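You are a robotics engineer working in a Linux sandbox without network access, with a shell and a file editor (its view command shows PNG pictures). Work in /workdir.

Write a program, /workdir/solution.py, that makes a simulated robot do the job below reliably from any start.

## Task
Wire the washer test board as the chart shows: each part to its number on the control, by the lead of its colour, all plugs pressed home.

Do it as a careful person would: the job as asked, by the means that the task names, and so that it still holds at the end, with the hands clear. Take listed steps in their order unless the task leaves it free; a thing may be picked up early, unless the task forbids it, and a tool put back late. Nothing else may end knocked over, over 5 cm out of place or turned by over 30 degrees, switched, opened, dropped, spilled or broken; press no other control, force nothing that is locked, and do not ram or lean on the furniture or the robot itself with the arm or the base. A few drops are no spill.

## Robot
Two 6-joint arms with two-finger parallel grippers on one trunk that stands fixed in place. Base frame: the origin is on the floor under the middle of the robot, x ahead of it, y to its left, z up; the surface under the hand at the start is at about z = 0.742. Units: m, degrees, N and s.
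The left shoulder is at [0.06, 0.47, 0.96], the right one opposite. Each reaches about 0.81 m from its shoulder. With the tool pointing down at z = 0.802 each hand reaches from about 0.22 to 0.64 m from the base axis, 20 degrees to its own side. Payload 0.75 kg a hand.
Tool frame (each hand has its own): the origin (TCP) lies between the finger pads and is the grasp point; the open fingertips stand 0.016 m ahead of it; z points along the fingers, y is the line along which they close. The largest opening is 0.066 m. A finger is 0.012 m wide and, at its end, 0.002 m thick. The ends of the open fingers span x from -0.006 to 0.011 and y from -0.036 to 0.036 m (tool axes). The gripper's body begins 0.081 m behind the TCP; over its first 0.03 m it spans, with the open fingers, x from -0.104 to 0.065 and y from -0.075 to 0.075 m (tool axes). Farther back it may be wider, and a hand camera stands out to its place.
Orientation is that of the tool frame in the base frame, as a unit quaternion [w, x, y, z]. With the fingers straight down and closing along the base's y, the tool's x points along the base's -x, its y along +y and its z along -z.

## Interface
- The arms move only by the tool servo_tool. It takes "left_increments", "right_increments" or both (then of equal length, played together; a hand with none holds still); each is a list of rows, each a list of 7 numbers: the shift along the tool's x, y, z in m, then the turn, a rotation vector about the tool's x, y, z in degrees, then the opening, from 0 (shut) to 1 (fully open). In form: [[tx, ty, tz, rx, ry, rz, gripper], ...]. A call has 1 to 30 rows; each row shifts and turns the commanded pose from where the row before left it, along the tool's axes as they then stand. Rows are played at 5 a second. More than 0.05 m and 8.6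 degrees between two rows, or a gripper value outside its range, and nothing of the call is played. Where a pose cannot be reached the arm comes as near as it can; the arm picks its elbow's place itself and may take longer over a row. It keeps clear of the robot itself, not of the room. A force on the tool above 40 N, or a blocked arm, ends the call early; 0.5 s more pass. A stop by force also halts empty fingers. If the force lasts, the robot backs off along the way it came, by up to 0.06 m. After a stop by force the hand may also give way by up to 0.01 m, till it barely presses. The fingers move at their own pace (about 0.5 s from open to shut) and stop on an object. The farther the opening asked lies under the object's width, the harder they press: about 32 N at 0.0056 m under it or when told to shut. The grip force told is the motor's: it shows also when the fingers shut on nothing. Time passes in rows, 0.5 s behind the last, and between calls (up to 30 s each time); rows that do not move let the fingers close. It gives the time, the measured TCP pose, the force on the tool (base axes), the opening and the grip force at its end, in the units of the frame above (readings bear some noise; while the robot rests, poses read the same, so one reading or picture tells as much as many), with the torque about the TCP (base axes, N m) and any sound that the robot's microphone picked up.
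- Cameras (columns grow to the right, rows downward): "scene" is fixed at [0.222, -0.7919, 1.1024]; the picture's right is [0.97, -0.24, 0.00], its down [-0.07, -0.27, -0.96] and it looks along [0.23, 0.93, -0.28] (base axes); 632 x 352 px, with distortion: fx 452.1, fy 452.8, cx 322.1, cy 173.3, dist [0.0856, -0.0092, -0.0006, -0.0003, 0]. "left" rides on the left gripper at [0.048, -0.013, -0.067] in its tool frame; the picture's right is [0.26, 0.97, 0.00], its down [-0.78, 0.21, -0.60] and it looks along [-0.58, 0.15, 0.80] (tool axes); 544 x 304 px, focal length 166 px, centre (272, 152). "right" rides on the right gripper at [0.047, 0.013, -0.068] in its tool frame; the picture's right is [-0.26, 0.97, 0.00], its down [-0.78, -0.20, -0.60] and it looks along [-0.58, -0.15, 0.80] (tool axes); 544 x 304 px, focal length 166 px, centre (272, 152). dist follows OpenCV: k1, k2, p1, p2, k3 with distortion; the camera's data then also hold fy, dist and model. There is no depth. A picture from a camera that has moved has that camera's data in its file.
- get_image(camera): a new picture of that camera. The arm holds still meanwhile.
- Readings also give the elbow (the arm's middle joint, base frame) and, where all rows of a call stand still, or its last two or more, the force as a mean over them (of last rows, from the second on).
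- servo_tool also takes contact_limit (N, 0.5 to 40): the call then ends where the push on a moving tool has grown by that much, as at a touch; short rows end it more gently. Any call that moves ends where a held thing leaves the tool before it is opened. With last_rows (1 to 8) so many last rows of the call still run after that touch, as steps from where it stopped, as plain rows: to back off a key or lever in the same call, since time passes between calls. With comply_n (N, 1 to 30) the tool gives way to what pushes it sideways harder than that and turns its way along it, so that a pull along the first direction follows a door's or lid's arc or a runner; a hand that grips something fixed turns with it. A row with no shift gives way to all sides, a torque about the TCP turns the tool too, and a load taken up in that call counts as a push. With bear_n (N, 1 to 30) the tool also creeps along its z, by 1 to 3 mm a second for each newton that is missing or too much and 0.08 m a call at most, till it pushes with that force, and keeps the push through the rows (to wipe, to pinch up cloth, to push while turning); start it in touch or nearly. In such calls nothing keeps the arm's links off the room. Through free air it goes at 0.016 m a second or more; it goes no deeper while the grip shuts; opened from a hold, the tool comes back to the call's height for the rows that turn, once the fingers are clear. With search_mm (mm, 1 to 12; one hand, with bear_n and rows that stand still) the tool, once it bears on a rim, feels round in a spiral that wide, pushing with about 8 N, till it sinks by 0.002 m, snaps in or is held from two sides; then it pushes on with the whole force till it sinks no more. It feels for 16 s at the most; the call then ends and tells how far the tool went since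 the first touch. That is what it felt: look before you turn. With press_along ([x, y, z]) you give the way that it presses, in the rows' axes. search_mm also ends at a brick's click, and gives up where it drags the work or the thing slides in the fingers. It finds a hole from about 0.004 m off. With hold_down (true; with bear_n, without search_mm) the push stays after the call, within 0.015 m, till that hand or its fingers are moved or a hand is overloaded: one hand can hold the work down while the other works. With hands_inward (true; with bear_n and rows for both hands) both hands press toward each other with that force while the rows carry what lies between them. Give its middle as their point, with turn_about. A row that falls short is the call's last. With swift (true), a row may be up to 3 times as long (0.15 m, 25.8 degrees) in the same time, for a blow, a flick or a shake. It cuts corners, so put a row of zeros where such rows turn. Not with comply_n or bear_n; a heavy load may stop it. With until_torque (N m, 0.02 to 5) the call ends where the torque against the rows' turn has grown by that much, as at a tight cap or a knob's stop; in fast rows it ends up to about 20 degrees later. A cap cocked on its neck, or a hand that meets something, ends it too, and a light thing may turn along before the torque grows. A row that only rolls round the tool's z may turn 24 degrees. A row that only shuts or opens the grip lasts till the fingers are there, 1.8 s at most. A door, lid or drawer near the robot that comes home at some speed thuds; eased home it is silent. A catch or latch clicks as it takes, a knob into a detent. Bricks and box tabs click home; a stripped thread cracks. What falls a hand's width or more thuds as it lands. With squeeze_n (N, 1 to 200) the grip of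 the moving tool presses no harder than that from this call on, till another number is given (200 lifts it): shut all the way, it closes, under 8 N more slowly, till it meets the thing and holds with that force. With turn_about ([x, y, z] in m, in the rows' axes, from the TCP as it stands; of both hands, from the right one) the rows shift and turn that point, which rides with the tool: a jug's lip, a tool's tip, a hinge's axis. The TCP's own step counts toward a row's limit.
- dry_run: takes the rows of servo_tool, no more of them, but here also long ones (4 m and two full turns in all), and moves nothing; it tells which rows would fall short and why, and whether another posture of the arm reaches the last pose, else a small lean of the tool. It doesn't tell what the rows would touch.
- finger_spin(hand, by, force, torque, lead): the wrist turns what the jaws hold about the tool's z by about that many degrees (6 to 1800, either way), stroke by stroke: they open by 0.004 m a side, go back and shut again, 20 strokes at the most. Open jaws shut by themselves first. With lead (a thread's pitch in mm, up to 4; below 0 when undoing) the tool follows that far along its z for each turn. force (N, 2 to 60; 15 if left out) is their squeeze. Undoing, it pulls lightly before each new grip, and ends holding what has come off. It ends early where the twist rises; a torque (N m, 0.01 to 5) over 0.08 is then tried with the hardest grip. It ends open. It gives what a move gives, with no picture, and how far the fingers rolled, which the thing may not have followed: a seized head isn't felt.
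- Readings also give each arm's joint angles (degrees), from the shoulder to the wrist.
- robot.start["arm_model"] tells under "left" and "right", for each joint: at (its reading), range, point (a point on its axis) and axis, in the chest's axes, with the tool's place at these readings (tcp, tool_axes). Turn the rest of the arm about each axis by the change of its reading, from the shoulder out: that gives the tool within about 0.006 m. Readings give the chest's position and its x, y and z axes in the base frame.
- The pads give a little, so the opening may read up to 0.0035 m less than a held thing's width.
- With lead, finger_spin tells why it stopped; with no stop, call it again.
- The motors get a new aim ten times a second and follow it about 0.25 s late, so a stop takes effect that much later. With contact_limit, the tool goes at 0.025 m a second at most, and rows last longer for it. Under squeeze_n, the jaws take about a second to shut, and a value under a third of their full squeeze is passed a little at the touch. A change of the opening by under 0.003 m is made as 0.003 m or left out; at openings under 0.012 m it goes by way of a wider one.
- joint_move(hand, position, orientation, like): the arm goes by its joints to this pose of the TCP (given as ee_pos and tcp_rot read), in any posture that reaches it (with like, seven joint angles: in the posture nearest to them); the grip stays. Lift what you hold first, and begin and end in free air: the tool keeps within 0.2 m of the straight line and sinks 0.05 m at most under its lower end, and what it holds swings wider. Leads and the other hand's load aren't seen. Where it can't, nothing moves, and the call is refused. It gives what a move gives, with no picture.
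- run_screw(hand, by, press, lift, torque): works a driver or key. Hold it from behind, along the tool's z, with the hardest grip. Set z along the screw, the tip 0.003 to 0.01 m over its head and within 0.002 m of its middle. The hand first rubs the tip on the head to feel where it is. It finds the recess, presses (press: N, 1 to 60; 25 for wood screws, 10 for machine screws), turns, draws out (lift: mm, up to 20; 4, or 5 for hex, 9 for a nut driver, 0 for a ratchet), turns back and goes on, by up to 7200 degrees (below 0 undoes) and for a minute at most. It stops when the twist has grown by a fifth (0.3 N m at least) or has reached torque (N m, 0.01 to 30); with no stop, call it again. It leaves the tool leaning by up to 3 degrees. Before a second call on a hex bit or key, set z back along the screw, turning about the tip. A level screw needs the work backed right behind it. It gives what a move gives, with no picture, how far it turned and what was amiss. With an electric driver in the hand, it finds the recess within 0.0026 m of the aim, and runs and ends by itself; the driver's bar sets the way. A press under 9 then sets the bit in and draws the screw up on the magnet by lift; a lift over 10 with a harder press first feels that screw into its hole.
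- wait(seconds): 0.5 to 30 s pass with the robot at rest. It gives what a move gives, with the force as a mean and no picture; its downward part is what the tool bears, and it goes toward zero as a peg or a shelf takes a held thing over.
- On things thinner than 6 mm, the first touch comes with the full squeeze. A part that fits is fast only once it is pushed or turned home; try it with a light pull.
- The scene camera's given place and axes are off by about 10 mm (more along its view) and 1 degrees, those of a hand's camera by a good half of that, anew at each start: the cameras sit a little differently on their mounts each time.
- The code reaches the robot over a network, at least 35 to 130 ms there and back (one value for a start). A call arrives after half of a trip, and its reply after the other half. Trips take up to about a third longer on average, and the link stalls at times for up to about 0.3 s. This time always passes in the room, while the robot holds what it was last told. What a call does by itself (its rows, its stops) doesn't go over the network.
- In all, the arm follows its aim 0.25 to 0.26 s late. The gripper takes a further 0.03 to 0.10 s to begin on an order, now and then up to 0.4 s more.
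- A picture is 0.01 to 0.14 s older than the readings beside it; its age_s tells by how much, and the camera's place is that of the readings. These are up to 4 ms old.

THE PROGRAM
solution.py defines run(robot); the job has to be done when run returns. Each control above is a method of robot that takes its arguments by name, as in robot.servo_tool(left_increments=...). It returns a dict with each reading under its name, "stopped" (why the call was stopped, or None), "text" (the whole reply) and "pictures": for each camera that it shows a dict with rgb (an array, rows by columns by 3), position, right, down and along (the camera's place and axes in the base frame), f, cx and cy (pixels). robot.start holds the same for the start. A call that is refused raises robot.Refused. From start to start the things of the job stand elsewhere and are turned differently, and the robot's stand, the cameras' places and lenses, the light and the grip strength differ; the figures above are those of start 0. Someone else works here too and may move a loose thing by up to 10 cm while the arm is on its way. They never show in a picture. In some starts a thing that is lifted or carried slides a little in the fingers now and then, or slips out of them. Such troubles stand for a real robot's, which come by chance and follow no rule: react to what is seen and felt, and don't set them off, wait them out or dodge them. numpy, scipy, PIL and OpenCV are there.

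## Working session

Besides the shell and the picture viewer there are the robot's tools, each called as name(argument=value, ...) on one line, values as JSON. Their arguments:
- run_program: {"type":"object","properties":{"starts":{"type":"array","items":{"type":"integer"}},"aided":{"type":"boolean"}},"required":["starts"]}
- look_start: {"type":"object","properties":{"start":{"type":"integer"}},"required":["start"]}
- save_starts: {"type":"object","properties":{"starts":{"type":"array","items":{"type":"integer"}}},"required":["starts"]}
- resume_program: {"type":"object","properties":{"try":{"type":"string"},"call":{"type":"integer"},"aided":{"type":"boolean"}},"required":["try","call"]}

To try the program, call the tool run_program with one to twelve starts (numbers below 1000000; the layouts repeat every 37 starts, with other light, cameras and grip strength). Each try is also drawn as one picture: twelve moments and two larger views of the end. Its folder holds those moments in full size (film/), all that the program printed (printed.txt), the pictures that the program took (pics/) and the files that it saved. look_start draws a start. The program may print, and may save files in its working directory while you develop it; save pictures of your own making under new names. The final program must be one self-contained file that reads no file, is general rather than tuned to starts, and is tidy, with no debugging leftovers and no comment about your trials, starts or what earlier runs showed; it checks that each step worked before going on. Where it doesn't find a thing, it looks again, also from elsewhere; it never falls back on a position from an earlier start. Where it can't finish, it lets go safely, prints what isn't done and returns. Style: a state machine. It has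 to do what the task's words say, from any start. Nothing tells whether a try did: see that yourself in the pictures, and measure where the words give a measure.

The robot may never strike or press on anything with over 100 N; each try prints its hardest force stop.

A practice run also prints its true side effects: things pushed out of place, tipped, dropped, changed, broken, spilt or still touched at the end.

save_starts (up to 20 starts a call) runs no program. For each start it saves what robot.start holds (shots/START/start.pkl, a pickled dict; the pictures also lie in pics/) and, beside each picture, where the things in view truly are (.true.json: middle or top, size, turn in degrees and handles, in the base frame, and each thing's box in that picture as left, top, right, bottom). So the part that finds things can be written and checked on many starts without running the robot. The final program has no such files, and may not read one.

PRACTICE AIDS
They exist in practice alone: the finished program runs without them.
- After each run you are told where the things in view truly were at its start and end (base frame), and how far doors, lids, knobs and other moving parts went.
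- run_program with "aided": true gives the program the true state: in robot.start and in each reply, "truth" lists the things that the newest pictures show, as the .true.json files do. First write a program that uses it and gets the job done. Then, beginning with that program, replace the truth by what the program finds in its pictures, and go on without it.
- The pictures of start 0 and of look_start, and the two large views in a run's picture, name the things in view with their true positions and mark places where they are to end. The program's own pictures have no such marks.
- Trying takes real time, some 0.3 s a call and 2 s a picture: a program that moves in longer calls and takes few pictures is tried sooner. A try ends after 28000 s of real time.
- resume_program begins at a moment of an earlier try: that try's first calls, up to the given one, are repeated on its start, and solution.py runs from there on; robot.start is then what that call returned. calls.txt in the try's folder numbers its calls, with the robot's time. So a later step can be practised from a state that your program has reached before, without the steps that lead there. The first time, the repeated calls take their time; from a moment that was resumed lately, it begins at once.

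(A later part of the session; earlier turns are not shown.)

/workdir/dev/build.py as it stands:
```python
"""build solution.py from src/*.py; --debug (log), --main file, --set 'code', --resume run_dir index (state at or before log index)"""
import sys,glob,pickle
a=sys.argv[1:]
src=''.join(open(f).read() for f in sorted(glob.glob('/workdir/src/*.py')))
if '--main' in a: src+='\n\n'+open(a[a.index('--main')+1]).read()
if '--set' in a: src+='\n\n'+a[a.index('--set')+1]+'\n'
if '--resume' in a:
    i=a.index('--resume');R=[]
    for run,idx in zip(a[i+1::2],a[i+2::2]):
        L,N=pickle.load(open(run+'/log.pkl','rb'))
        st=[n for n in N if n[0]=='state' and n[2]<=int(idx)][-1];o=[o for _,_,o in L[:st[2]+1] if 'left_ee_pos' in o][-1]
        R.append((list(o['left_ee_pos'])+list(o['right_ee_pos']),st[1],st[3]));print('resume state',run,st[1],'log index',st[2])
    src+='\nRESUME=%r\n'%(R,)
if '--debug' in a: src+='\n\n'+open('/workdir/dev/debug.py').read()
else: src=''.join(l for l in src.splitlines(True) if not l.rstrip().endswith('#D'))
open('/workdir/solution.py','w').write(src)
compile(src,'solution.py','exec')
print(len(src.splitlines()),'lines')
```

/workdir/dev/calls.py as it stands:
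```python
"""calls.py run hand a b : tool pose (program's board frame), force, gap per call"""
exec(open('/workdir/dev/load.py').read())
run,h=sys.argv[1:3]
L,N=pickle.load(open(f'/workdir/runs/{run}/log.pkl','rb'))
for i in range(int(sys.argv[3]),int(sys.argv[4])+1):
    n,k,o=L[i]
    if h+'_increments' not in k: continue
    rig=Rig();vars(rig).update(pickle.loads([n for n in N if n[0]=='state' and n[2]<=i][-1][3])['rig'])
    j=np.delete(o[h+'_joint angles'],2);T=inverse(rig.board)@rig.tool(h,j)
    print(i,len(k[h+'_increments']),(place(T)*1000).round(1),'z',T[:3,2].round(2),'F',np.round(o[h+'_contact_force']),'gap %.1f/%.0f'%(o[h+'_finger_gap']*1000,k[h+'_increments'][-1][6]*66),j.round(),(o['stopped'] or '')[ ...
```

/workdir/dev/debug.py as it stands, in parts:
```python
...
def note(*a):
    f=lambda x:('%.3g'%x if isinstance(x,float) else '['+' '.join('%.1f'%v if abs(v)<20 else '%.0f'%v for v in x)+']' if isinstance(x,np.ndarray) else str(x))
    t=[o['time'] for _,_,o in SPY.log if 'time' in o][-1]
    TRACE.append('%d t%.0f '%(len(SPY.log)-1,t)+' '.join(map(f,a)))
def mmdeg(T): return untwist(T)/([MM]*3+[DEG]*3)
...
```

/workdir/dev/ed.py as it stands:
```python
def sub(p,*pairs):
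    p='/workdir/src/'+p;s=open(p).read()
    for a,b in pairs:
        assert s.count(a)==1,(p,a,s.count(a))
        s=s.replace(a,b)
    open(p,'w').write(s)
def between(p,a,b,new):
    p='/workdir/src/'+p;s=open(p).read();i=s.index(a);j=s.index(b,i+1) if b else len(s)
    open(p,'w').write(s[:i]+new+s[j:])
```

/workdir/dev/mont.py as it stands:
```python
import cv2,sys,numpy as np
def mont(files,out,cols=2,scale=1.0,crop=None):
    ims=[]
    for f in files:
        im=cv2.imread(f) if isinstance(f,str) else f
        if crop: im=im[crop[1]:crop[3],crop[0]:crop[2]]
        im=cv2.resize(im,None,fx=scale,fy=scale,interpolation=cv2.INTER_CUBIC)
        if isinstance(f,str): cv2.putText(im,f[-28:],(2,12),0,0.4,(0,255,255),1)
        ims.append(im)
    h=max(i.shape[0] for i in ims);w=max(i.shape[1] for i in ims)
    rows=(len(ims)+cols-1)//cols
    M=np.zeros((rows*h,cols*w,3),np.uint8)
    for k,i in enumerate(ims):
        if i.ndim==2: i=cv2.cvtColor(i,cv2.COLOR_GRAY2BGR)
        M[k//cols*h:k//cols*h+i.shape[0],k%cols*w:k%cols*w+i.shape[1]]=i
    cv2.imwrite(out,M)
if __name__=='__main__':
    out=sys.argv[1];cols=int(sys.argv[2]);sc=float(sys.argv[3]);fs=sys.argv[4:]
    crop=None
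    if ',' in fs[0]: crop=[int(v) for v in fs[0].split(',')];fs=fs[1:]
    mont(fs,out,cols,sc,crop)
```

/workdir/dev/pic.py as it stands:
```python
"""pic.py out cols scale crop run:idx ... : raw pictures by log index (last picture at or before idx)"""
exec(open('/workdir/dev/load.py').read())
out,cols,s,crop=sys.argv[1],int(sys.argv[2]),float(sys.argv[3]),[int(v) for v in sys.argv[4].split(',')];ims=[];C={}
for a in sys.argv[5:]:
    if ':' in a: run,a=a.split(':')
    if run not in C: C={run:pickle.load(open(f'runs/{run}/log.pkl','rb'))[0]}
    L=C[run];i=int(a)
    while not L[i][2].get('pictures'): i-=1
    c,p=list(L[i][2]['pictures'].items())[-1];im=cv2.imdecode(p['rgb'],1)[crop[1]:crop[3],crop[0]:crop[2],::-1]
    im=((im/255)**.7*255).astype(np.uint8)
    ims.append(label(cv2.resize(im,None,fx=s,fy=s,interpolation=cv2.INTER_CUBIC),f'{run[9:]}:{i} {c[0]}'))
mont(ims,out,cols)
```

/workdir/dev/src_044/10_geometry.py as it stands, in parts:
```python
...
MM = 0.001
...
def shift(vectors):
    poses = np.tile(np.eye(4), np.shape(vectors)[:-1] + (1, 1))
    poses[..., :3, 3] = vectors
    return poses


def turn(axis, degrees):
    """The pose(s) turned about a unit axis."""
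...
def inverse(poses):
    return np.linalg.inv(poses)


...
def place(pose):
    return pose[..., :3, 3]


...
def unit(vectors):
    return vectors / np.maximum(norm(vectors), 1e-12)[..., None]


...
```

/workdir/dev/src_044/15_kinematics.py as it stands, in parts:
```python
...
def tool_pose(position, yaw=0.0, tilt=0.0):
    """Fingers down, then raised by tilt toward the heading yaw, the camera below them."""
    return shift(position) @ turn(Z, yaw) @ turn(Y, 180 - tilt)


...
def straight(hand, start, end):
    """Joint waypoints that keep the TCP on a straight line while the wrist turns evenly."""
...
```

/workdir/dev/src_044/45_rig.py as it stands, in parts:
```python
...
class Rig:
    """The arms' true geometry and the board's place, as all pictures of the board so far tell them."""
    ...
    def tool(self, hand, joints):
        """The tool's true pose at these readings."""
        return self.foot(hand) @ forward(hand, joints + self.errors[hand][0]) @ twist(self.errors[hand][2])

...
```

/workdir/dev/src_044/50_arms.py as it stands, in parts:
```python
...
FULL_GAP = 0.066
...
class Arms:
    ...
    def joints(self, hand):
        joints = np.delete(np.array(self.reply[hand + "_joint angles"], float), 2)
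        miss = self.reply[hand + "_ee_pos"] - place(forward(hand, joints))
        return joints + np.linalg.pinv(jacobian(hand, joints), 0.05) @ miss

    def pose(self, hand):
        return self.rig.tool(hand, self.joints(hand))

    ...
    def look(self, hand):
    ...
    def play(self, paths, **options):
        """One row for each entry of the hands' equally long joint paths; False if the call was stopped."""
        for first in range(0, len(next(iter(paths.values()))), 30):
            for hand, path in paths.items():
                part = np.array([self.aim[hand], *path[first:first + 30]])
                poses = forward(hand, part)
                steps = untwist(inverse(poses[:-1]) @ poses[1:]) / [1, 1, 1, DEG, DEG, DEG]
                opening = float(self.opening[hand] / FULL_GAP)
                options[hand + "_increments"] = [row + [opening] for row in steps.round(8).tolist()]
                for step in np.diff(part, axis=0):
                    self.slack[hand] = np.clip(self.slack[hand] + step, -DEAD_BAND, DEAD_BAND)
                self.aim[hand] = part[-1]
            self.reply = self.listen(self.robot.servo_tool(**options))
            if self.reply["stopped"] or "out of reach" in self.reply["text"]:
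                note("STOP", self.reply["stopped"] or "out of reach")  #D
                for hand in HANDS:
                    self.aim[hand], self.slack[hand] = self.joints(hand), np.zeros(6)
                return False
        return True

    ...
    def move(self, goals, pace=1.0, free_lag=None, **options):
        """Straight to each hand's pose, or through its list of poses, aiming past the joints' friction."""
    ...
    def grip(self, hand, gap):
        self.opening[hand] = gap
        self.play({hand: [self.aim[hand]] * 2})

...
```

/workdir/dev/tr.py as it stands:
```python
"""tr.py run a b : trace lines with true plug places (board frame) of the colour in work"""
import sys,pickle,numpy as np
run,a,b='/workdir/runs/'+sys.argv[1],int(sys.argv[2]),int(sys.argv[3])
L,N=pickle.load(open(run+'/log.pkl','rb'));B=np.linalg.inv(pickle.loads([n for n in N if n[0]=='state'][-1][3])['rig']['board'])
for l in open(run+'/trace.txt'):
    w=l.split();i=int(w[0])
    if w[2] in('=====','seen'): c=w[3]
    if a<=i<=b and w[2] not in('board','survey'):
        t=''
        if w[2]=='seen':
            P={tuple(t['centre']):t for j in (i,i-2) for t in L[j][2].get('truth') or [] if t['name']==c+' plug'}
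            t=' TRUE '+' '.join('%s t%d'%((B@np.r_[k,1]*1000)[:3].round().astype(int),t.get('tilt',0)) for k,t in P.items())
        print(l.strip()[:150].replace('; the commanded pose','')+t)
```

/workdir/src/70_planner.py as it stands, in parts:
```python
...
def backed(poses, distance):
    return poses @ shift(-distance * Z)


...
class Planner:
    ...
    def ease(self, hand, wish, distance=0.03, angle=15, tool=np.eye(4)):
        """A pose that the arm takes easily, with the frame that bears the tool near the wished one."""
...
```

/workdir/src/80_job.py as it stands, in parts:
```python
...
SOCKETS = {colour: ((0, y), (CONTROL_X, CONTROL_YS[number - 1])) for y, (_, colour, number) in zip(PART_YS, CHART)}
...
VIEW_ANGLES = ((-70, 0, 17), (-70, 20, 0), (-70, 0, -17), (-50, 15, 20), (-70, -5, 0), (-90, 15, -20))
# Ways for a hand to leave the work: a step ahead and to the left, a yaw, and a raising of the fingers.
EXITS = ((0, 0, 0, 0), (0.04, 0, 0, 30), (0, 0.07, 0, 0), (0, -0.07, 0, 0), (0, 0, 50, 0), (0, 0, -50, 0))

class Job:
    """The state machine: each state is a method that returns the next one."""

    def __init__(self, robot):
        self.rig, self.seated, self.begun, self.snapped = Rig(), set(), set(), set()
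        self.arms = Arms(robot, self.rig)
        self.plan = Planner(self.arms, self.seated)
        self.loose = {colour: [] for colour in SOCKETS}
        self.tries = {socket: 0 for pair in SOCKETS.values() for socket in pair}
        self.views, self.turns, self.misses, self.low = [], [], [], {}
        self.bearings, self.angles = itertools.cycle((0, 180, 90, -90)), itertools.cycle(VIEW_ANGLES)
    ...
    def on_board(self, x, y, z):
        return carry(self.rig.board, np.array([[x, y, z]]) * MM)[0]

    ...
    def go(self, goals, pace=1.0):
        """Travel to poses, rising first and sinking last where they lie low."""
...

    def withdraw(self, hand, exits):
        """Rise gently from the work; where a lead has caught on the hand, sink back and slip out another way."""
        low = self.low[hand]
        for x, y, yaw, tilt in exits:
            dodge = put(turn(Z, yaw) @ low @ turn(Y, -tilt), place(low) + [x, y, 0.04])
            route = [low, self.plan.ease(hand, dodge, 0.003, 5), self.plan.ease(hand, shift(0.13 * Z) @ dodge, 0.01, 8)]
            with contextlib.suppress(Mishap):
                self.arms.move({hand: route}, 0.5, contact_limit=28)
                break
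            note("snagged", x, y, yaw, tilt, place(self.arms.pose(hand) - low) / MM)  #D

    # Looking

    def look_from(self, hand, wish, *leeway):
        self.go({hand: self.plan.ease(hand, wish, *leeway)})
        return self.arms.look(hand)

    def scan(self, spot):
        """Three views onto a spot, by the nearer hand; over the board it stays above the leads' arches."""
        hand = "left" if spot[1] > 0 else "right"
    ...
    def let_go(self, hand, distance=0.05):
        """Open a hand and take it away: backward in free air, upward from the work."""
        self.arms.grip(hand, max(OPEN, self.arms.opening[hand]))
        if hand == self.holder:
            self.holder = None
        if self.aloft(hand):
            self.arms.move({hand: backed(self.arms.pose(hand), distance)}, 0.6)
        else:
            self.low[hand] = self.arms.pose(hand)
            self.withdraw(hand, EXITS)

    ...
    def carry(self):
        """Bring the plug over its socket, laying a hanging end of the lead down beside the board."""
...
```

View /workdir/view/a.png

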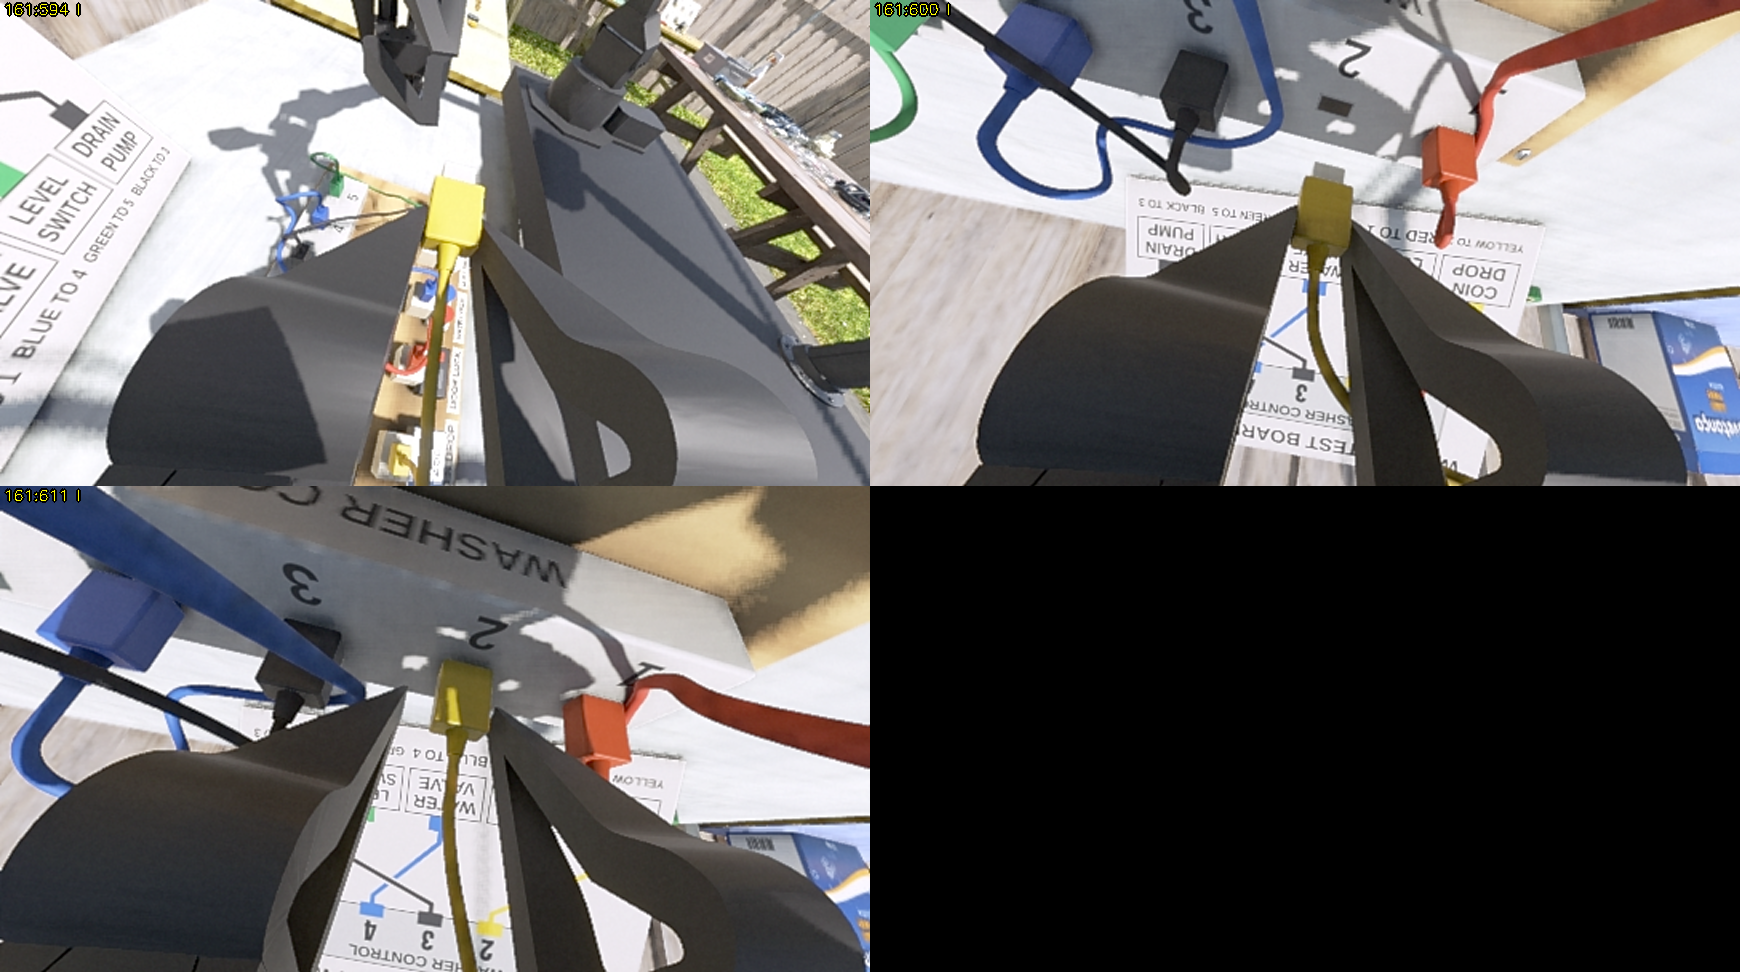

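View /workdir/runs/051_start161/film/09_1068s.png

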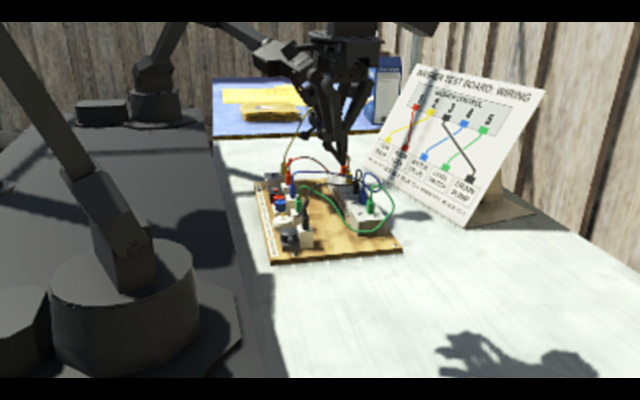

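```bash
cd /workdir && cat > /tmp/x1.py <<'EOF'
def _wd(s,hand,exits):
    a=s.arms;low=s.low[hand]
    def peek():
        a.look("right")
    c=s.on_board(90,70,100)
    s.go({"right":s.plan.ease("right",tool_pose(c,80,75),0.02,10,shift([0.04,0,-0.15]))})
    peek()
    with contextlib.suppress(Mishap): a.move({hand:shift(0.1*Z)@low},0.4,contact_limit=15)
    peek()
    s.go({"right":s.plan.ease("right",tool_pose(c,45,75),0.02,10,shift([0.04,0,-0.15]))})
    peek()
    a.grip(hand,FULL_GAP);peek()
Job.withdraw=_wd
Job.choose=Job.report=lambda s:None
EOF
python3 dev/build.py --debug --main /tmp/x1.py --resume runs/051_start161 609
```

```text
resume state runs/051_start161 check log index 609
1707 lines
```

resume_program(try="051_start161", call=609, aided=true)

```text
start 161: the program ran to its end; ended at 1114 s after 50 calls; force stops 3, the hardest at 40 N; side effects: yellow lead is still touched; red lead is still touched; picture: runs/052_start161/film.png
truly, at the start (base frame, m): yellow lead middle [0.467, 0.312, 0.735]; yellow plug middle [0.455, 0.209, 0.739], turned -177.0 degrees; yellow plug middle [0.503, 0.211, 0.739], turned -173.0 degrees; red lead middle [0.246, -0.373, 0.735]; red plug middle [0.243, -0.267, 0.739], turned -11.0 degrees; red plug middle [0.29, -0.276, 0.739], turned -11.0 degrees; blue lead middle [0.289, 0.368, 0.735]; blue plug middle [0.257, 0.267, 0.739], turned 176.0 degrees; blue plug middle [0.305, 0.264, 0.739], turned 176.0 degrees; green lead middle [0.413, -0.406, 0.735]; green plug middle [0.433, -0.303, 0.739], turned -25.0 degrees; green plug middle [0.477, -0.323, 0.739], turned -25.0 degrees; black lead middle [0.387, 0.339, 0.735]; black plug middle [0.354, 0.238, 0.739], turned 171.0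 degrees; black plug middle [0.396, 0.235, 0.739], turned 170.0 degrees; wiring chart middle [0.706, 0.054, 0.865], turned -82.0 degrees
truly, at the end (base frame, m): yellow lead middle [0.393, 0.075, 0.888]; yellow plug middle [0.462, 0.02, 0.791], turned -94.0 degrees; yellow plug middle [0.337, 0.119, 0.791], turned 86.0 degrees; red lead middle [0.398, 0.06, 0.817]; red plug middle [0.467, 0.071, 0.79], turned 86.0 degrees; red plug middle [0.331, 0.047, 0.792], turned -95.0 degrees; blue lead middle [0.432, -0.04, 0.816]; blue plug middle [0.325, -0.023, 0.79], turned 86.0 degrees; blue plug middle [0.455, -0.085, 0.79], turned -95.0 degrees; green lead middle [0.415, -0.145, 0.799]; green plug middle [0.32, -0.095, 0.79], turned 87.0 degrees; green plug middle [0.452, -0.137, 0.79], turned -95.0 degrees; black lead middle [0.376, -0.102, 0.817]; black plug middle [0.459, -0.033, 0.79], turned 85.0 degrees; black plug middle [0.315, -0.167, 0.79], turned -94.0 degrees; wiring chart middle [0.706, 0.054, 0.865], turned -82.0 degrees
In check: a pose was out of reach
In recover: a pose was out of reach
In recover: a pose was out of reach
In recover: a pose was out of reach
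In recover: a pose was out of reach
In recover: a pose was out of reach
In recover: a pose was out of reach
In recover: a pose was out of reach
In recover: a pose was out of reach
In recover: a pose was out of reach
In recover: a pose was out of reach
In recover: a pose was out of reach
In recover: a pose was out of reach
In recover: a pose was out of reach
In recover: a pose was out of reach
In recover: a pose was out of reach
In recover: a pose was out of reach
In recover: a pose was out of reach
In recover: a pose was out of reach
In recover: a pose was out of reach
In finish: a pose was out of reach
In finish: stopped in row 4 (left hand): the force on the tool passed its limit at 40 N (the readings are from after the stop); the commanded pose is now the measured one
In finish: stopped in row 5 (left hand): the force on the tool passed its limit at 40 N (the readings are from after the stop); the commanded pose is now the measured one
In finish: stopped in row 5 (left hand): the force on the tool passed its limit at 40 N (the readings are from after the stop); the commanded pose is now the measured one
real 126 s, cpu 1 s, pics 3
```

```bash
cd /workdir && cut -c1-100 runs/052_start161/trace.txt; python3 dev/pic.py view/a.png 2 1.5 0,0,544,304 052_start161:5 7 9 11
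```

```text
2 t1062 seat (134.7, 52) 0.115 0.701
6 t1071 STOP stopped in row 7 (left hand): the force on the tool changed by as much as was asked; th
8 t1075 STOP out of reach
8 t1075 MISHAP check a pose was out of reach
10 t1077 STOP out of reach
10 t1077 MISHAP recover a pose was out of reach
12 t1078 STOP out of reach
12 t1078 MISHAP recover a pose was out of reach
14 t1080 STOP out of reach
14 t1080 MISHAP recover a pose was out of reach
16 t1082 STOP out of reach
16 t1082 MISHAP recover a pose was out of reach
18 t1084 STOP out of reach
18 t1084 MISHAP recover a pose was out of reach
20 t1086 STOP out of reach
20 t1086 MISHAP recover a pose was out of reach
22 t1087 STOP out of reach
22 t1087 MISHAP recover a pose was out of reach
24 t1089 STOP out of reach
24 t1089 MISHAP recover a pose was out of reach
26 t1091 STOP out of reach
26 t1091 MISHAP recover a pose was out of reach
28 t1093 STOP out of reach
28 t1093 MISHAP recover a pose was out of reach
30 t1094 STOP out of reach
30 t1094 MISHAP recover a pose was out of reach
32 t1096 STOP out of reach
32 t1096 MISHAP recover a pose was out of reach
34 t1098 STOP out of reach
34 t1098 MISHAP recover a pose was out of reach
36 t1100 STOP out of reach
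36 t1100 MISHAP recover a pose was out of reach
38 t1102 STOP out of reach
38 t1102 MISHAP recover a pose was out of reach
40 t1104 STOP out of reach
40 t1104 MISHAP recover a pose was out of reach
42 t1105 STOP out of reach
42 t1105 MISHAP recover a pose was out of reach
44 t1107 STOP out of reach
44 t1107 MISHAP recover a pose was out of reach
46 t1109 STOP out of reach
46 t1109 MISHAP recover a pose was out of reach
47 t1110 STOP out of reach
47 t1110 MISHAP finish a pose was out of reach
48 t1111 STOP stopped in row 4 (left hand): the force on the tool passed its limit at 40 N (the read
48 t1111 MISHAP finish stopped in row 4 (left hand): the force on the tool passed its limit at 40 N 
49 t1113 STOP stopped in row 5 (left hand): the force on the tool passed its limit at 40 N (the read
49 t1113 MISHAP finish stopped in row 5 (left hand): the force on the tool passed its limit at 40 N 
50 t1114 STOP stopped in row 5 (left hand): the force on the tool passed its limit at 40 N (the read
50 t1114 MISHAP finish stopped in row 5 (left hand): the force on the tool passed its limit at 40 N 
```

View /workdir/view/a.png

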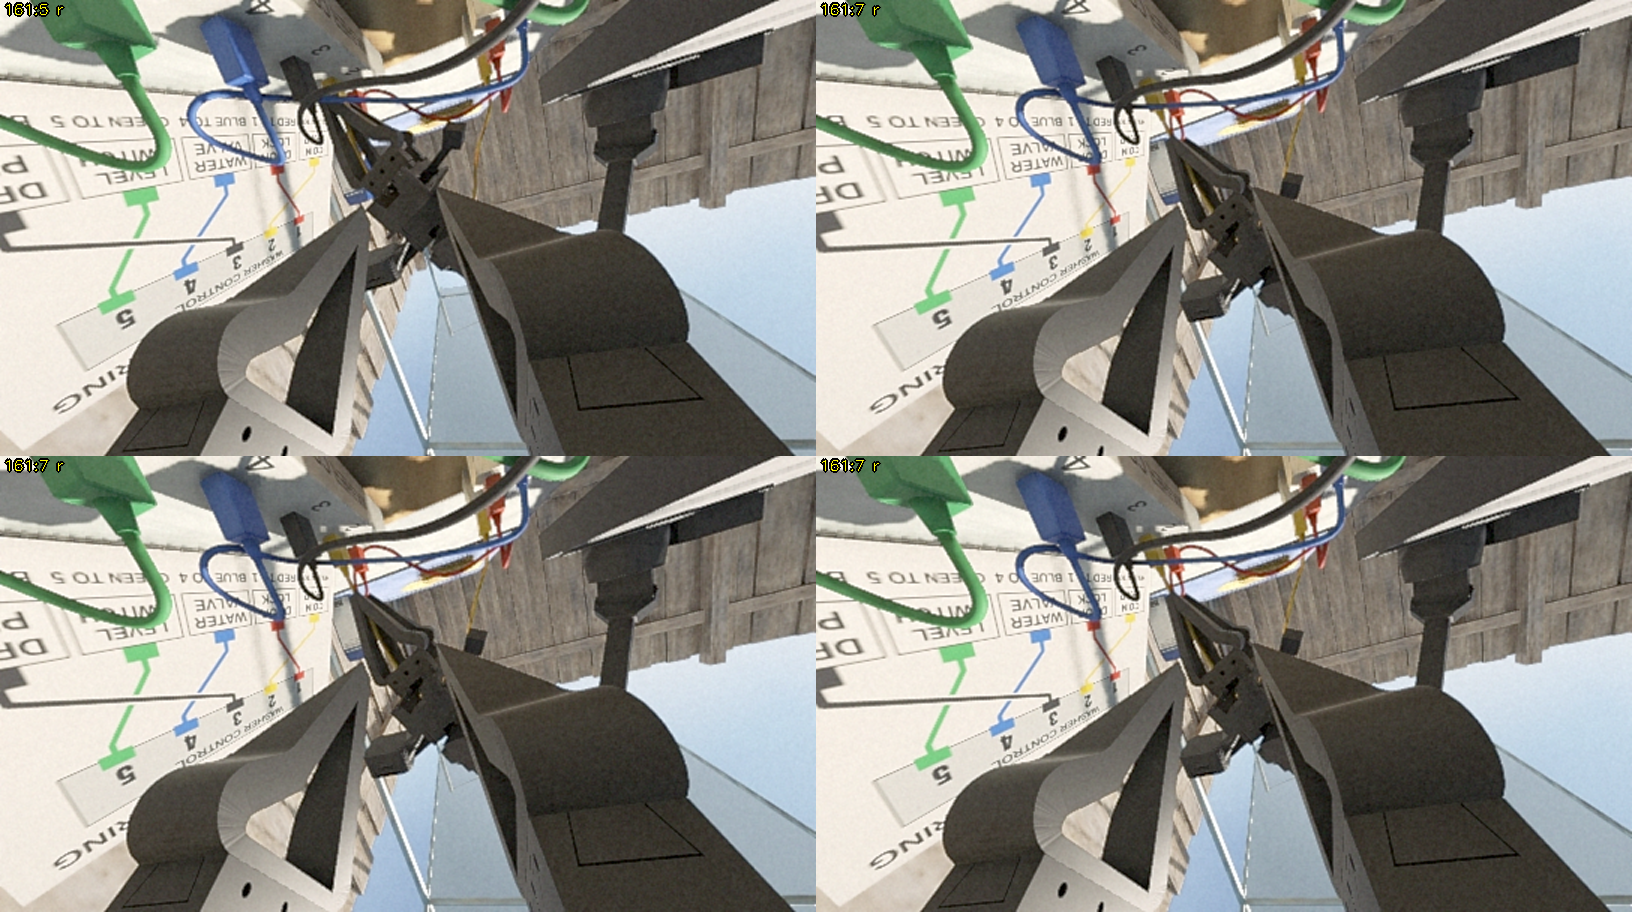

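```bash
cd /workdir && cat > dev/why.py <<'EOF'
"""why.py run idx...: out-of-reach texts"""
import pickle,sys
L,N=pickle.load(open('/workdir/runs/%s/log.pkl'%sys.argv[1],'rb'))
for i in (map(int,sys.argv[2:]) if sys.argv[2:] else range(len(L))):
    o=L[i][2]
    for l in o.get('text','').splitlines():
        if 'out of reach' in l: h=l.split()[0];print(i,len(L[i][1].get(h+'_increments',[])),o[h+'_ee_pos'],o[h+'_joint angles'],l[:300].replace('out of reach, approached as far as the arm can',''))
EOF
python3 dev/why.py 052_start161 8 10 12 47; python3 dev/why.py 051_start156; python3 dev/tr.py 051_start156 453 470 | cut -c1-200;  python3 dev/pic.py view/a.png 2 5 200,30,340,200 052_start161:5 7
```

```text
8 29 [0.3423, -0.0817, 0.8779] [50.0, 23.1, 0.0, 95.3, 12.5, 49.9, -25.6] right hand : row 13 (row 13: the arm would meet the other arm; short by 0.005 m and 6.0 degrees)
10 4 [0.4523, 0.0222, 0.8465] [56.3, 46.9, 0.0, 62.0, -27.0, 59.4, 67.1] left hand : row 1 (row 1: the arm would meet the other arm; short by 0.013 m and 0.0 degrees)
12 4 [0.4523, 0.0222, 0.8465] [56.3, 46.9, 0.0, 62.0, -27.0, 59.4, 67.1] left hand : row 1 (row 1: the arm would meet the other arm; short by 0.014 m and 0.0 degrees)
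47 13 [0.4464, 0.0287, 0.8461] [56.4, 46.9, 0.0, 61.7, -26.1, 62.4, 65.7] left hand : row 2 (row 2: the arm would meet the other arm; short by 0.011 m and 0.0 degrees)
465 2 [0.2391, -0.1779, 0.7552] [58.5, 29.5, 0.0, 113.6, -0.1, 47.5, 123.4] right hand : row 2 (row 2: the arm would meet the robot's body; short by 0.003 m and 0.0 degrees)
453 t779 ===== red (0, 72) left
459 t787 seen red [-29 -223 -39 67] [-64 -254 -39 68] [-26 -228 -42 33] [-62 -260 -40 32] [-28 -224 -41 32] TRUE [ -61 -257  -40] t90 [ -26 -225  -40] t90
461 t794 pick right 0.687 1.82 [-65 -254 -40] [-57 0.3 -2.3] [-122 -10.7 -122]
463 t795 pick right 0.673 2.35 [-64 -254 -39] [57 3.5 -3.9] [11.8 -89 11.8]
465 t797 STOP out of reach
465 t797 MISHAP pick a pose was out of reach
468 t809 ===== red (0, 72) left
```

View /workdir/view/a.png

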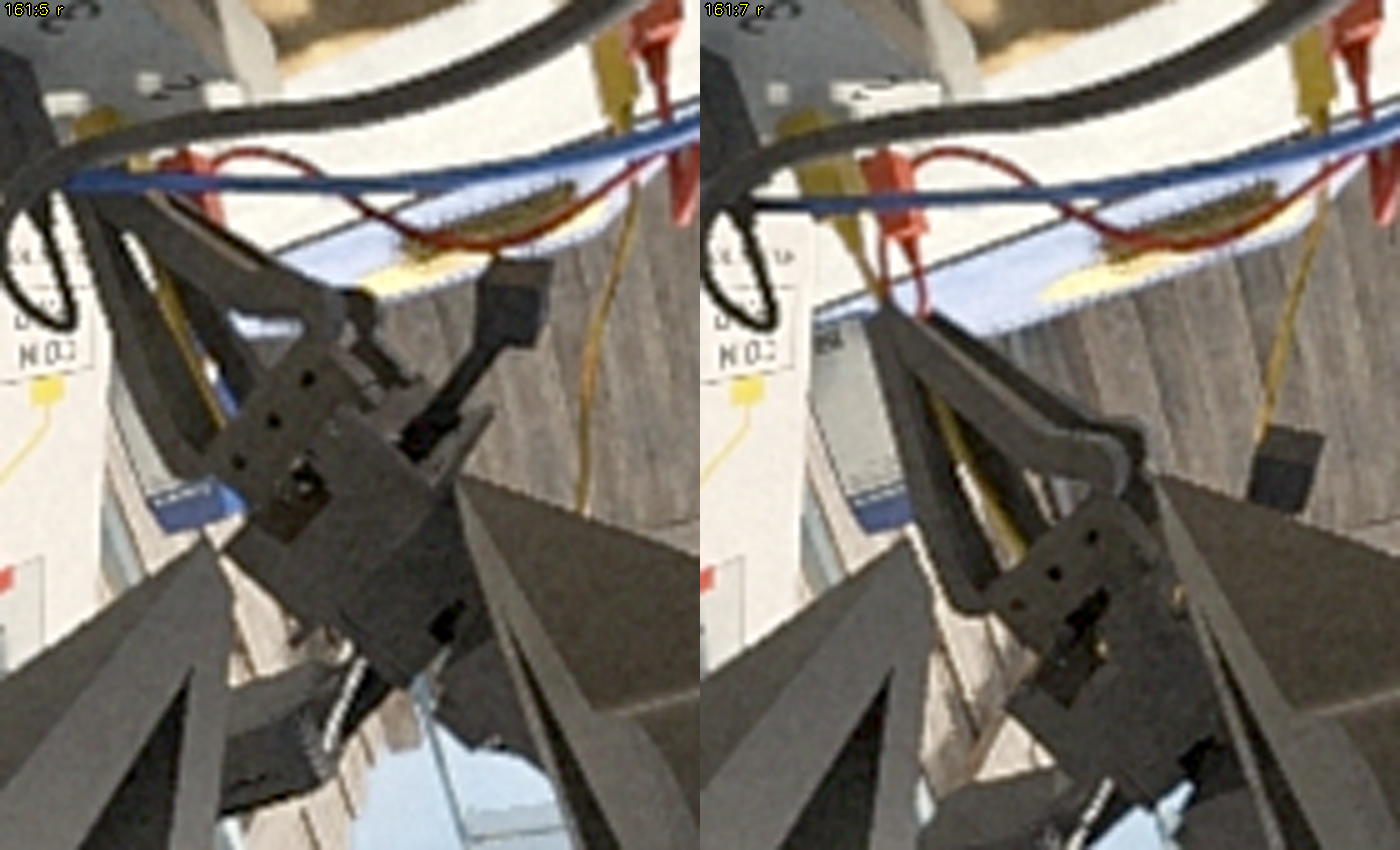

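```bash
cd /workdir && cat > /tmp/e5.py <<'EOF'
exec(open('/workdir/dev/ed.py').read())
between('80_job.py','# Ways for a hand to leave','\n\nclass Job','''# Ways for a hand to leave the work: turns about its cross rail, round the tool's x, y and z.
EXITS = ((0, 0, 0), (50, 0, 0), (-50, 0, 0), (0, -40, 0), (45, 0, 50), (-45, 0, -50), (45, 0, -50), (-45, 0, 50))
''')
between('80_job.py','    def withdraw(','    # Looking','''    def withdraw(self, hand, exits):
        """Rise gently from the work; where a lead has caught on the hand, sink back and swing so that it slides off."""
        rail = backed(self.low[hand], 0.09)
        start, back = self.low[hand], []
        for about_x, about_y, about_z in exits:
            swung = rail @ turn(Z, about_z) @ turn(Y, about_y) @ turn(X, about_x)
            dodge, top = (self.plan.ease(hand, shift(rise * Z) @ swung, leeway, 6, shift(0.09 * Z))
                          for rise, leeway in ((0, 0.003), (0.15, 0.01)))
            with contextlib.suppress(Mishap):
                self.arms.move({hand: [*back, start, dodge, top]}, 0.5, contact_limit=28)
                break
            back = [dodge]
            note("snagged", about_x, about_y, about_z, place(self.arms.pose(hand) - start) / MM, mmdeg(inverse(start) @ self.arms.pose(hand))[3:])  #D

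''')
sub('80_job.py',('self.low[hand] = self.arms.pose(hand)','self.low[hand] = shift(0.025 * Z) @ self.arms.pose(hand)'))
EOF
python3 /tmp/e5.py; python3 dev/build.py --debug --set 'Job.choose=Job.recover=Job.report=lambda s:None' --resume runs/051_start161 609
```

```text
resume state runs/051_start161 check log index 609
1697 lines
```

resume_program(try="051_start161", call=609, aided=true)

```text
start 161: the program ran to its end; ended at 1093 s after 7 calls; force stops 0; side effects: yellow lead is still touched; picture: runs/053_start161/film.png
truly, at the start (base frame, m): yellow lead middle [0.467, 0.312, 0.735]; yellow plug middle [0.455, 0.209, 0.739], turned -177.0 degrees; yellow plug middle [0.503, 0.211, 0.739], turned -173.0 degrees; red lead middle [0.246, -0.373, 0.735]; red plug middle [0.243, -0.267, 0.739], turned -11.0 degrees; red plug middle [0.29, -0.276, 0.739], turned -11.0 degrees; blue lead middle [0.289, 0.368, 0.735]; blue plug middle [0.257, 0.267, 0.739], turned 176.0 degrees; blue plug middle [0.305, 0.264, 0.739], turned 176.0 degrees; green lead middle [0.413, -0.406, 0.735]; green plug middle [0.433, -0.303, 0.739], turned -25.0 degrees; green plug middle [0.477, -0.323, 0.739], turned -25.0 degrees; black lead middle [0.387, 0.339, 0.735]; black plug middle [0.354, 0.238, 0.739], turned 171.0 degrees; black plug middle [0.396, 0.235, 0.739], turned 170.0 degrees; wiring chart middle [0.706, 0.054, 0.865], turned -82.0 degrees
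truly, at the end (base frame, m): yellow lead middle [0.369, 0.068, 0.967]; yellow plug middle [0.454, 0.049, 1.106], turned 173.0 degrees; yellow plug middle [0.337, 0.119, 0.791], turned 86.0 degrees; red lead middle [0.399, 0.058, 0.817]; red plug middle [0.467, 0.071, 0.79], turned 86.0 degrees; red plug middle [0.331, 0.047, 0.792], turned -94.0 degrees; blue lead middle [0.432, -0.04, 0.816]; blue plug middle [0.325, -0.023, 0.79], turned 86.0 degrees; blue plug middle [0.455, -0.085, 0.79], turned -95.0 degrees; green lead middle [0.415, -0.146, 0.799]; green plug middle [0.32, -0.095, 0.79], turned 87.0 degrees; green plug middle [0.452, -0.137, 0.79], turned -95.0 degrees; black lead middle [0.374, -0.104, 0.818]; black plug middle [0.458, -0.033, 0.791], turned 86.0 degrees; black plug middle [0.315, -0.167, 0.79], turned -94.0 degrees; wiring chart middle [0.706, 0.054, 0.865], turned -82.0 degrees
real 87 s, cpu 0 s, pics 1
```

```bash
cd /workdir && cut -c1-100 runs/053_start161/trace.txt | grep -v STOP; python3 dev/calls.py 053_start161 left 3 20; cat runs/03[5679]_start80/trace.txt runs/040_start80/trace.txt | grep -c snagged;  grep snagged runs/039_start80/trace.txt runs/040_start80/trace.txt runs/051*/trace.txt | grep -v 161 | cut -c1-100
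```

```text
2 t1062 seat (134.7, 52) 0.12 0.705
4 t1068 snagged 0 0 0 [-19.5 8.9 12.2] [-4.8 6.2 1.6]
5 t1077 snagged 50 0 0 [-9.2 -44 25] [49 5.9 -0.7]
3 2 [134.   48.4  29.6] z [ 0.51 -0.   -0.86] F [-1.  1.  1.] gap 31.7/32 [ 56.  50.  65. -32.  50.  73.] 
4 10 [114.   56.9  66.2] z [ 0.42  0.08 -0.91] F [-0. -2. -4.] gap 32.0/32 [ 57.  47.  60. -25.  64.  65.] stopped in row 7 
5 30 [127.8   3.7  78.8] z [ 0.26 -0.75 -0.61] F [ 2. -2. -2.] gap 32.4/32 [ 44.  42.  81.  72.  26. -29.] stopped in row 30
6 30 [121.8  41.9  51.4] z [ 0.54  0.16 -0.83] F [ 10. -10. -16.] gap 28.1/32 [ 60.  53.  55. -36.  65.  71.] 
7 14 [125.9 119.  220.4] z [ 0.52  0.64 -0.56] F [  6. -12.   0.] gap 31.7/32 [ 60.  56.  28. -56. 109.  55.]  heard: pop
0
runs/051_start155/trace.txt:411 t707 snagged 0 0 0 0 [-30 -20 84]
runs/051_start155/trace.txt:412 t719 snagged 0.04 0 0 30 [22 -5.3 63]
runs/051_start155/trace.txt:413 t725 snagged 0 0.07 0 0 [-16.2 27 17.3]
runs/051_start155/trace.txt:414 t729 snagged 0 -0.07 0 0 [8.7 -6.7 2.3]Traceback (most recent call last):
  File "/workdir/dev/calls.py", line 6, in <module>
    n,k,o=L[i]
          ~^^^
IndexError: list index out of range
```

```bash
cd /workdir && cat > /tmp/x1.py <<'EOF'
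def _wd(s,hand,exits):
    a=s.arms;low=s.low[hand]
    def peek():
        a.look("right");note('peek')
    c=s.on_board(90,70,130)
    s.go({"right":s.plan.ease("right",tool_pose(c,75,100),0.01,5,shift([0.03,0,-0.17]))})
    def mv(p):
        with contextlib.suppress(Mishap): a.move({hand:p},0.4,contact_limit=15)
    mv(low);peek()
    for r in (-70,70):
        mv(low@turn(Z,r));peek()
    a.grip(hand,FULL_GAP);peek()
Job.withdraw=_wd
Job.choose=Job.report=Job.recover=lambda s:None
EOF
python3 dev/build.py --debug --main /tmp/x1.py --resume runs/051_start161 609; python3 dev/tr.py 051_start155 405 416 | grep -v STOP| cut -c1-100; python3 dev/calls.py 051_start155 right 409 418
```

```text
resume state runs/051_start161 check log index 609
1710 lines
405 t692 pressed 13 True [0.1 0.0 9.2 -0.2 -0.3 0.1] [-1.5 1.1 13.9]
406 t695 pressed 18 True [-0.2 0.1 9.6 -0.2 -0.4 0.0] [-1.1 0.1 21]
409 t699 seat (134.7, 0) -0.0619 0.767
411 t707 snagged 0 0 0 0 [-30 -20 84]
412 t719 snagged 0.04 0 0 30 [22 -5.3 63]
413 t725 snagged 0 0.07 0 0 [-16.2 27 17.3]
414 t729 snagged 0 -0.07 0 0 [8.7 -6.7 2.3]
415 t738 ===== red (0, 72) left
417 11 [-100.3 -277.1   90.9] z [ 0.21 -0.17 -0.96] F [0. 0. 3.] gap 65.8/66 [ 53.   2. 125. -18.  56.  -5.] 
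```

resume_program(try="051_start161", call=609, aided=true)

```text
start 161: the program ran to its end; ended at 1086 s after 13 calls; force stops 0; side effects: yellow lead is still touched; blue lead is still touched; picture: runs/054_start161/film.png
truly, at the start (base frame, m): yellow lead middle [0.467, 0.312, 0.735]; yellow plug middle [0.455, 0.209, 0.739], turned -177.0 degrees; yellow plug middle [0.503, 0.211, 0.739], turned -173.0 degrees; red lead middle [0.246, -0.373, 0.735]; red plug middle [0.243, -0.267, 0.739], turned -11.0 degrees; red plug middle [0.29, -0.276, 0.739], turned -11.0 degrees; blue lead middle [0.289, 0.368, 0.735]; blue plug middle [0.257, 0.267, 0.739], turned 176.0 degrees; blue plug middle [0.305, 0.264, 0.739], turned 176.0 degrees; green lead middle [0.413, -0.406, 0.735]; green plug middle [0.433, -0.303, 0.739], turned -25.0 degrees; green plug middle [0.477, -0.323, 0.739], turned -25.0 degrees; black lead middle [0.387, 0.339, 0.735]; black plug middle [0.354, 0.238, 0.739], turned 171.0 degrees; black plug middle [0.396, 0.235, 0.739], turned 170.0 degrees; wiring chart middle [0.706, 0.054, 0.865], turned -82.0 degrees
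truly, at the end (base frame, m): yellow lead middle [0.417, 0.046, 0.88]; yellow plug middle [0.463, 0.019, 0.79], turned -93.0 degrees; yellow plug middle [0.337, 0.119, 0.791], turned 86.0 degrees; red lead middle [0.399, 0.058, 0.817]; red plug middle [0.467, 0.071, 0.79], turned 86.0 degrees; red plug middle [0.331, 0.047, 0.792], turned -94.0 degrees; blue lead middle [0.432, -0.04, 0.815]; blue plug middle [0.325, -0.023, 0.79], turned 86.0 degrees; blue plug middle [0.455, -0.085, 0.79], turned -95.0 degrees; green lead middle [0.415, -0.145, 0.799]; green plug middle [0.32, -0.095, 0.79], turned 87.0 degrees; green plug middle [0.452, -0.137, 0.79], turned -95.0 degrees; black lead middle [0.376, -0.102, 0.817]; black plug middle [0.459, -0.033, 0.79], turned 85.0 degrees; black plug middle [0.315, -0.167, 0.79], turned -94.0 degrees; wiring chart middle [0.706, 0.054, 0.865], turned -82.0 degrees
real 60 s, cpu 0 s, pics 5
```

```bash
cd /workdir && cut -c1-100 runs/054_start161/trace.txt; python3 dev/pic.py view/a.png 2 3.2 150,0,400,170 054_start161:$(grep peek runs/054_start161/trace.txt | awk '{print $1}' | tr '\n' ' ')
```

```text
2 t1062 seat (134.7, 52) 0.127 0.704
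6 t1069 peek
8 t1075 peek
11 t1085 peek
13 t1086 peek
```

View /workdir/view/a.png

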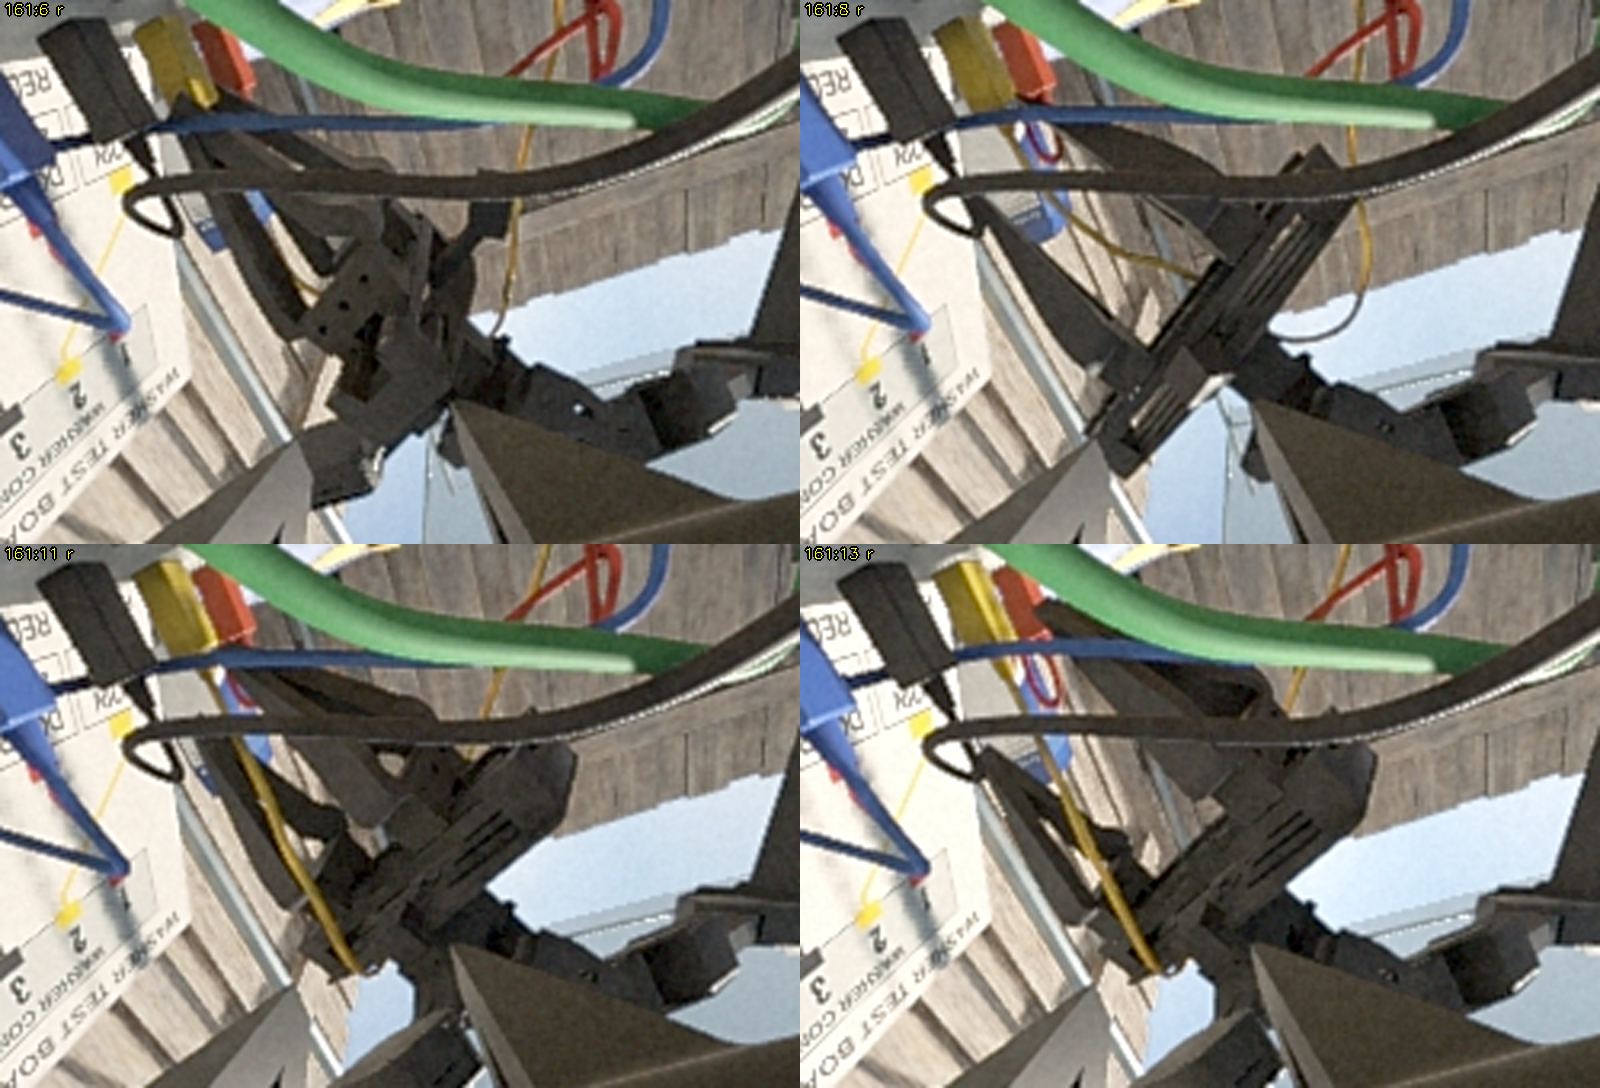

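```bash
cd /workdir && cat > dev/wrap.py <<'EOF'
"""wrap.py runs: root direction in the inserter's tool frame at start of carry and where it crosses the rail plane"""
exec(open('/workdir/dev/load.py').read())
R=[]
for d in sorted(sum((glob.glob('/workdir/runs/'+g) for g in sys.argv[1:]),[])):
    L,N=pickle.load(open(d+'/log.pkl','rb'));S=[n for n in N if n[0]=='state']
    sn=[int(l.split()[0]) for l in open(d+'/trace.txt') if 'snagged' in l]+[i for i,x in enumerate(L) if 'heard: pop' in x[2].get('text','')]
    for k,n in enumerate(S):
        if n[1]!='carry': continue
        D=pickle.loads(n[3]);j=D['job'];rig=Rig();vars(rig).update(D['rig']);h=j['holder']
        r=j['seated'].intersection(SOCKETS[j['colour']])
        if not r: continue
        root=carry(rig.board,np.array([[*r.pop(),40]])*MM)[0]
        i=n[2];e=i
        while L[e+1][0]!='wait': e+=1
        while h+'_joint angles' not in L[i][2]: i-=1
        a,b=(np.delete(L[x][2][h+'_joint angles'],2) for x in (i,e))
        T=rig.tool(h,np.vstack([a,straight(h,a,b)]));v=unit(carry(inverse(T),root[None])[:,0])
        c=[v[m] for m in range(1,len(v)) if v[m-1,0]<0<=v[m,0]]
        end=next((x[2] for x in S[k:] if x[1]=='choose'),9999)
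        R.append((c[0][2] if c else 2,d[14:17]+d[23:],n[2],j['colour'][:3],h[0],v[0].round(1),v[-1].round(1),'SNAG' if any(n[2]<x<=end+3 for x in sn) else ''))
R.sort(key=lambda r:r[0]);print(len(R),'crossing',sum(r[0]<2 for r in R))
for i,r in enumerate(R):
    if i<14 or r[-1]: print(i,'%.2f'%r[0],*r[1:])
EOF
python3 dev/wrap.py '051_*' '041_*' '033_*' '028_*'
```

```text
Traceback (most recent call last):
  File "/workdir/dev/wrap.py", line 14, in <module>
    while L[e+1][0]!='wait': e+=1
          ~^^^^^
IndexError: list index out of range
```

```bash
cd /workdir && sed -i "s/while L\[e+1\]\[0\]!='wait': e+=1/e+=1+(len(L[e+1][1].get(h+'_increments',[]))==30)/" dev/wrap.py && python3 dev/wrap.py '051_*' '041_*' '033_*' '028_*'
```

```text
Traceback (most recent call last):
  File "/workdir/dev/wrap.py", line 16, in <module>
    a,b=(np.delete(L[x][2][h+'_joint angles'],2) for x in (i,e))
    ^^^
  File "/workdir/dev/wrap.py", line 16, in <genexpr>
    a,b=(np.delete(L[x][2][h+'_joint angles'],2) for x in (i,e))
                   ~~~~~~~^^^^^^^^^^^^^^^^^^^
KeyError: 'left_joint angles'
```

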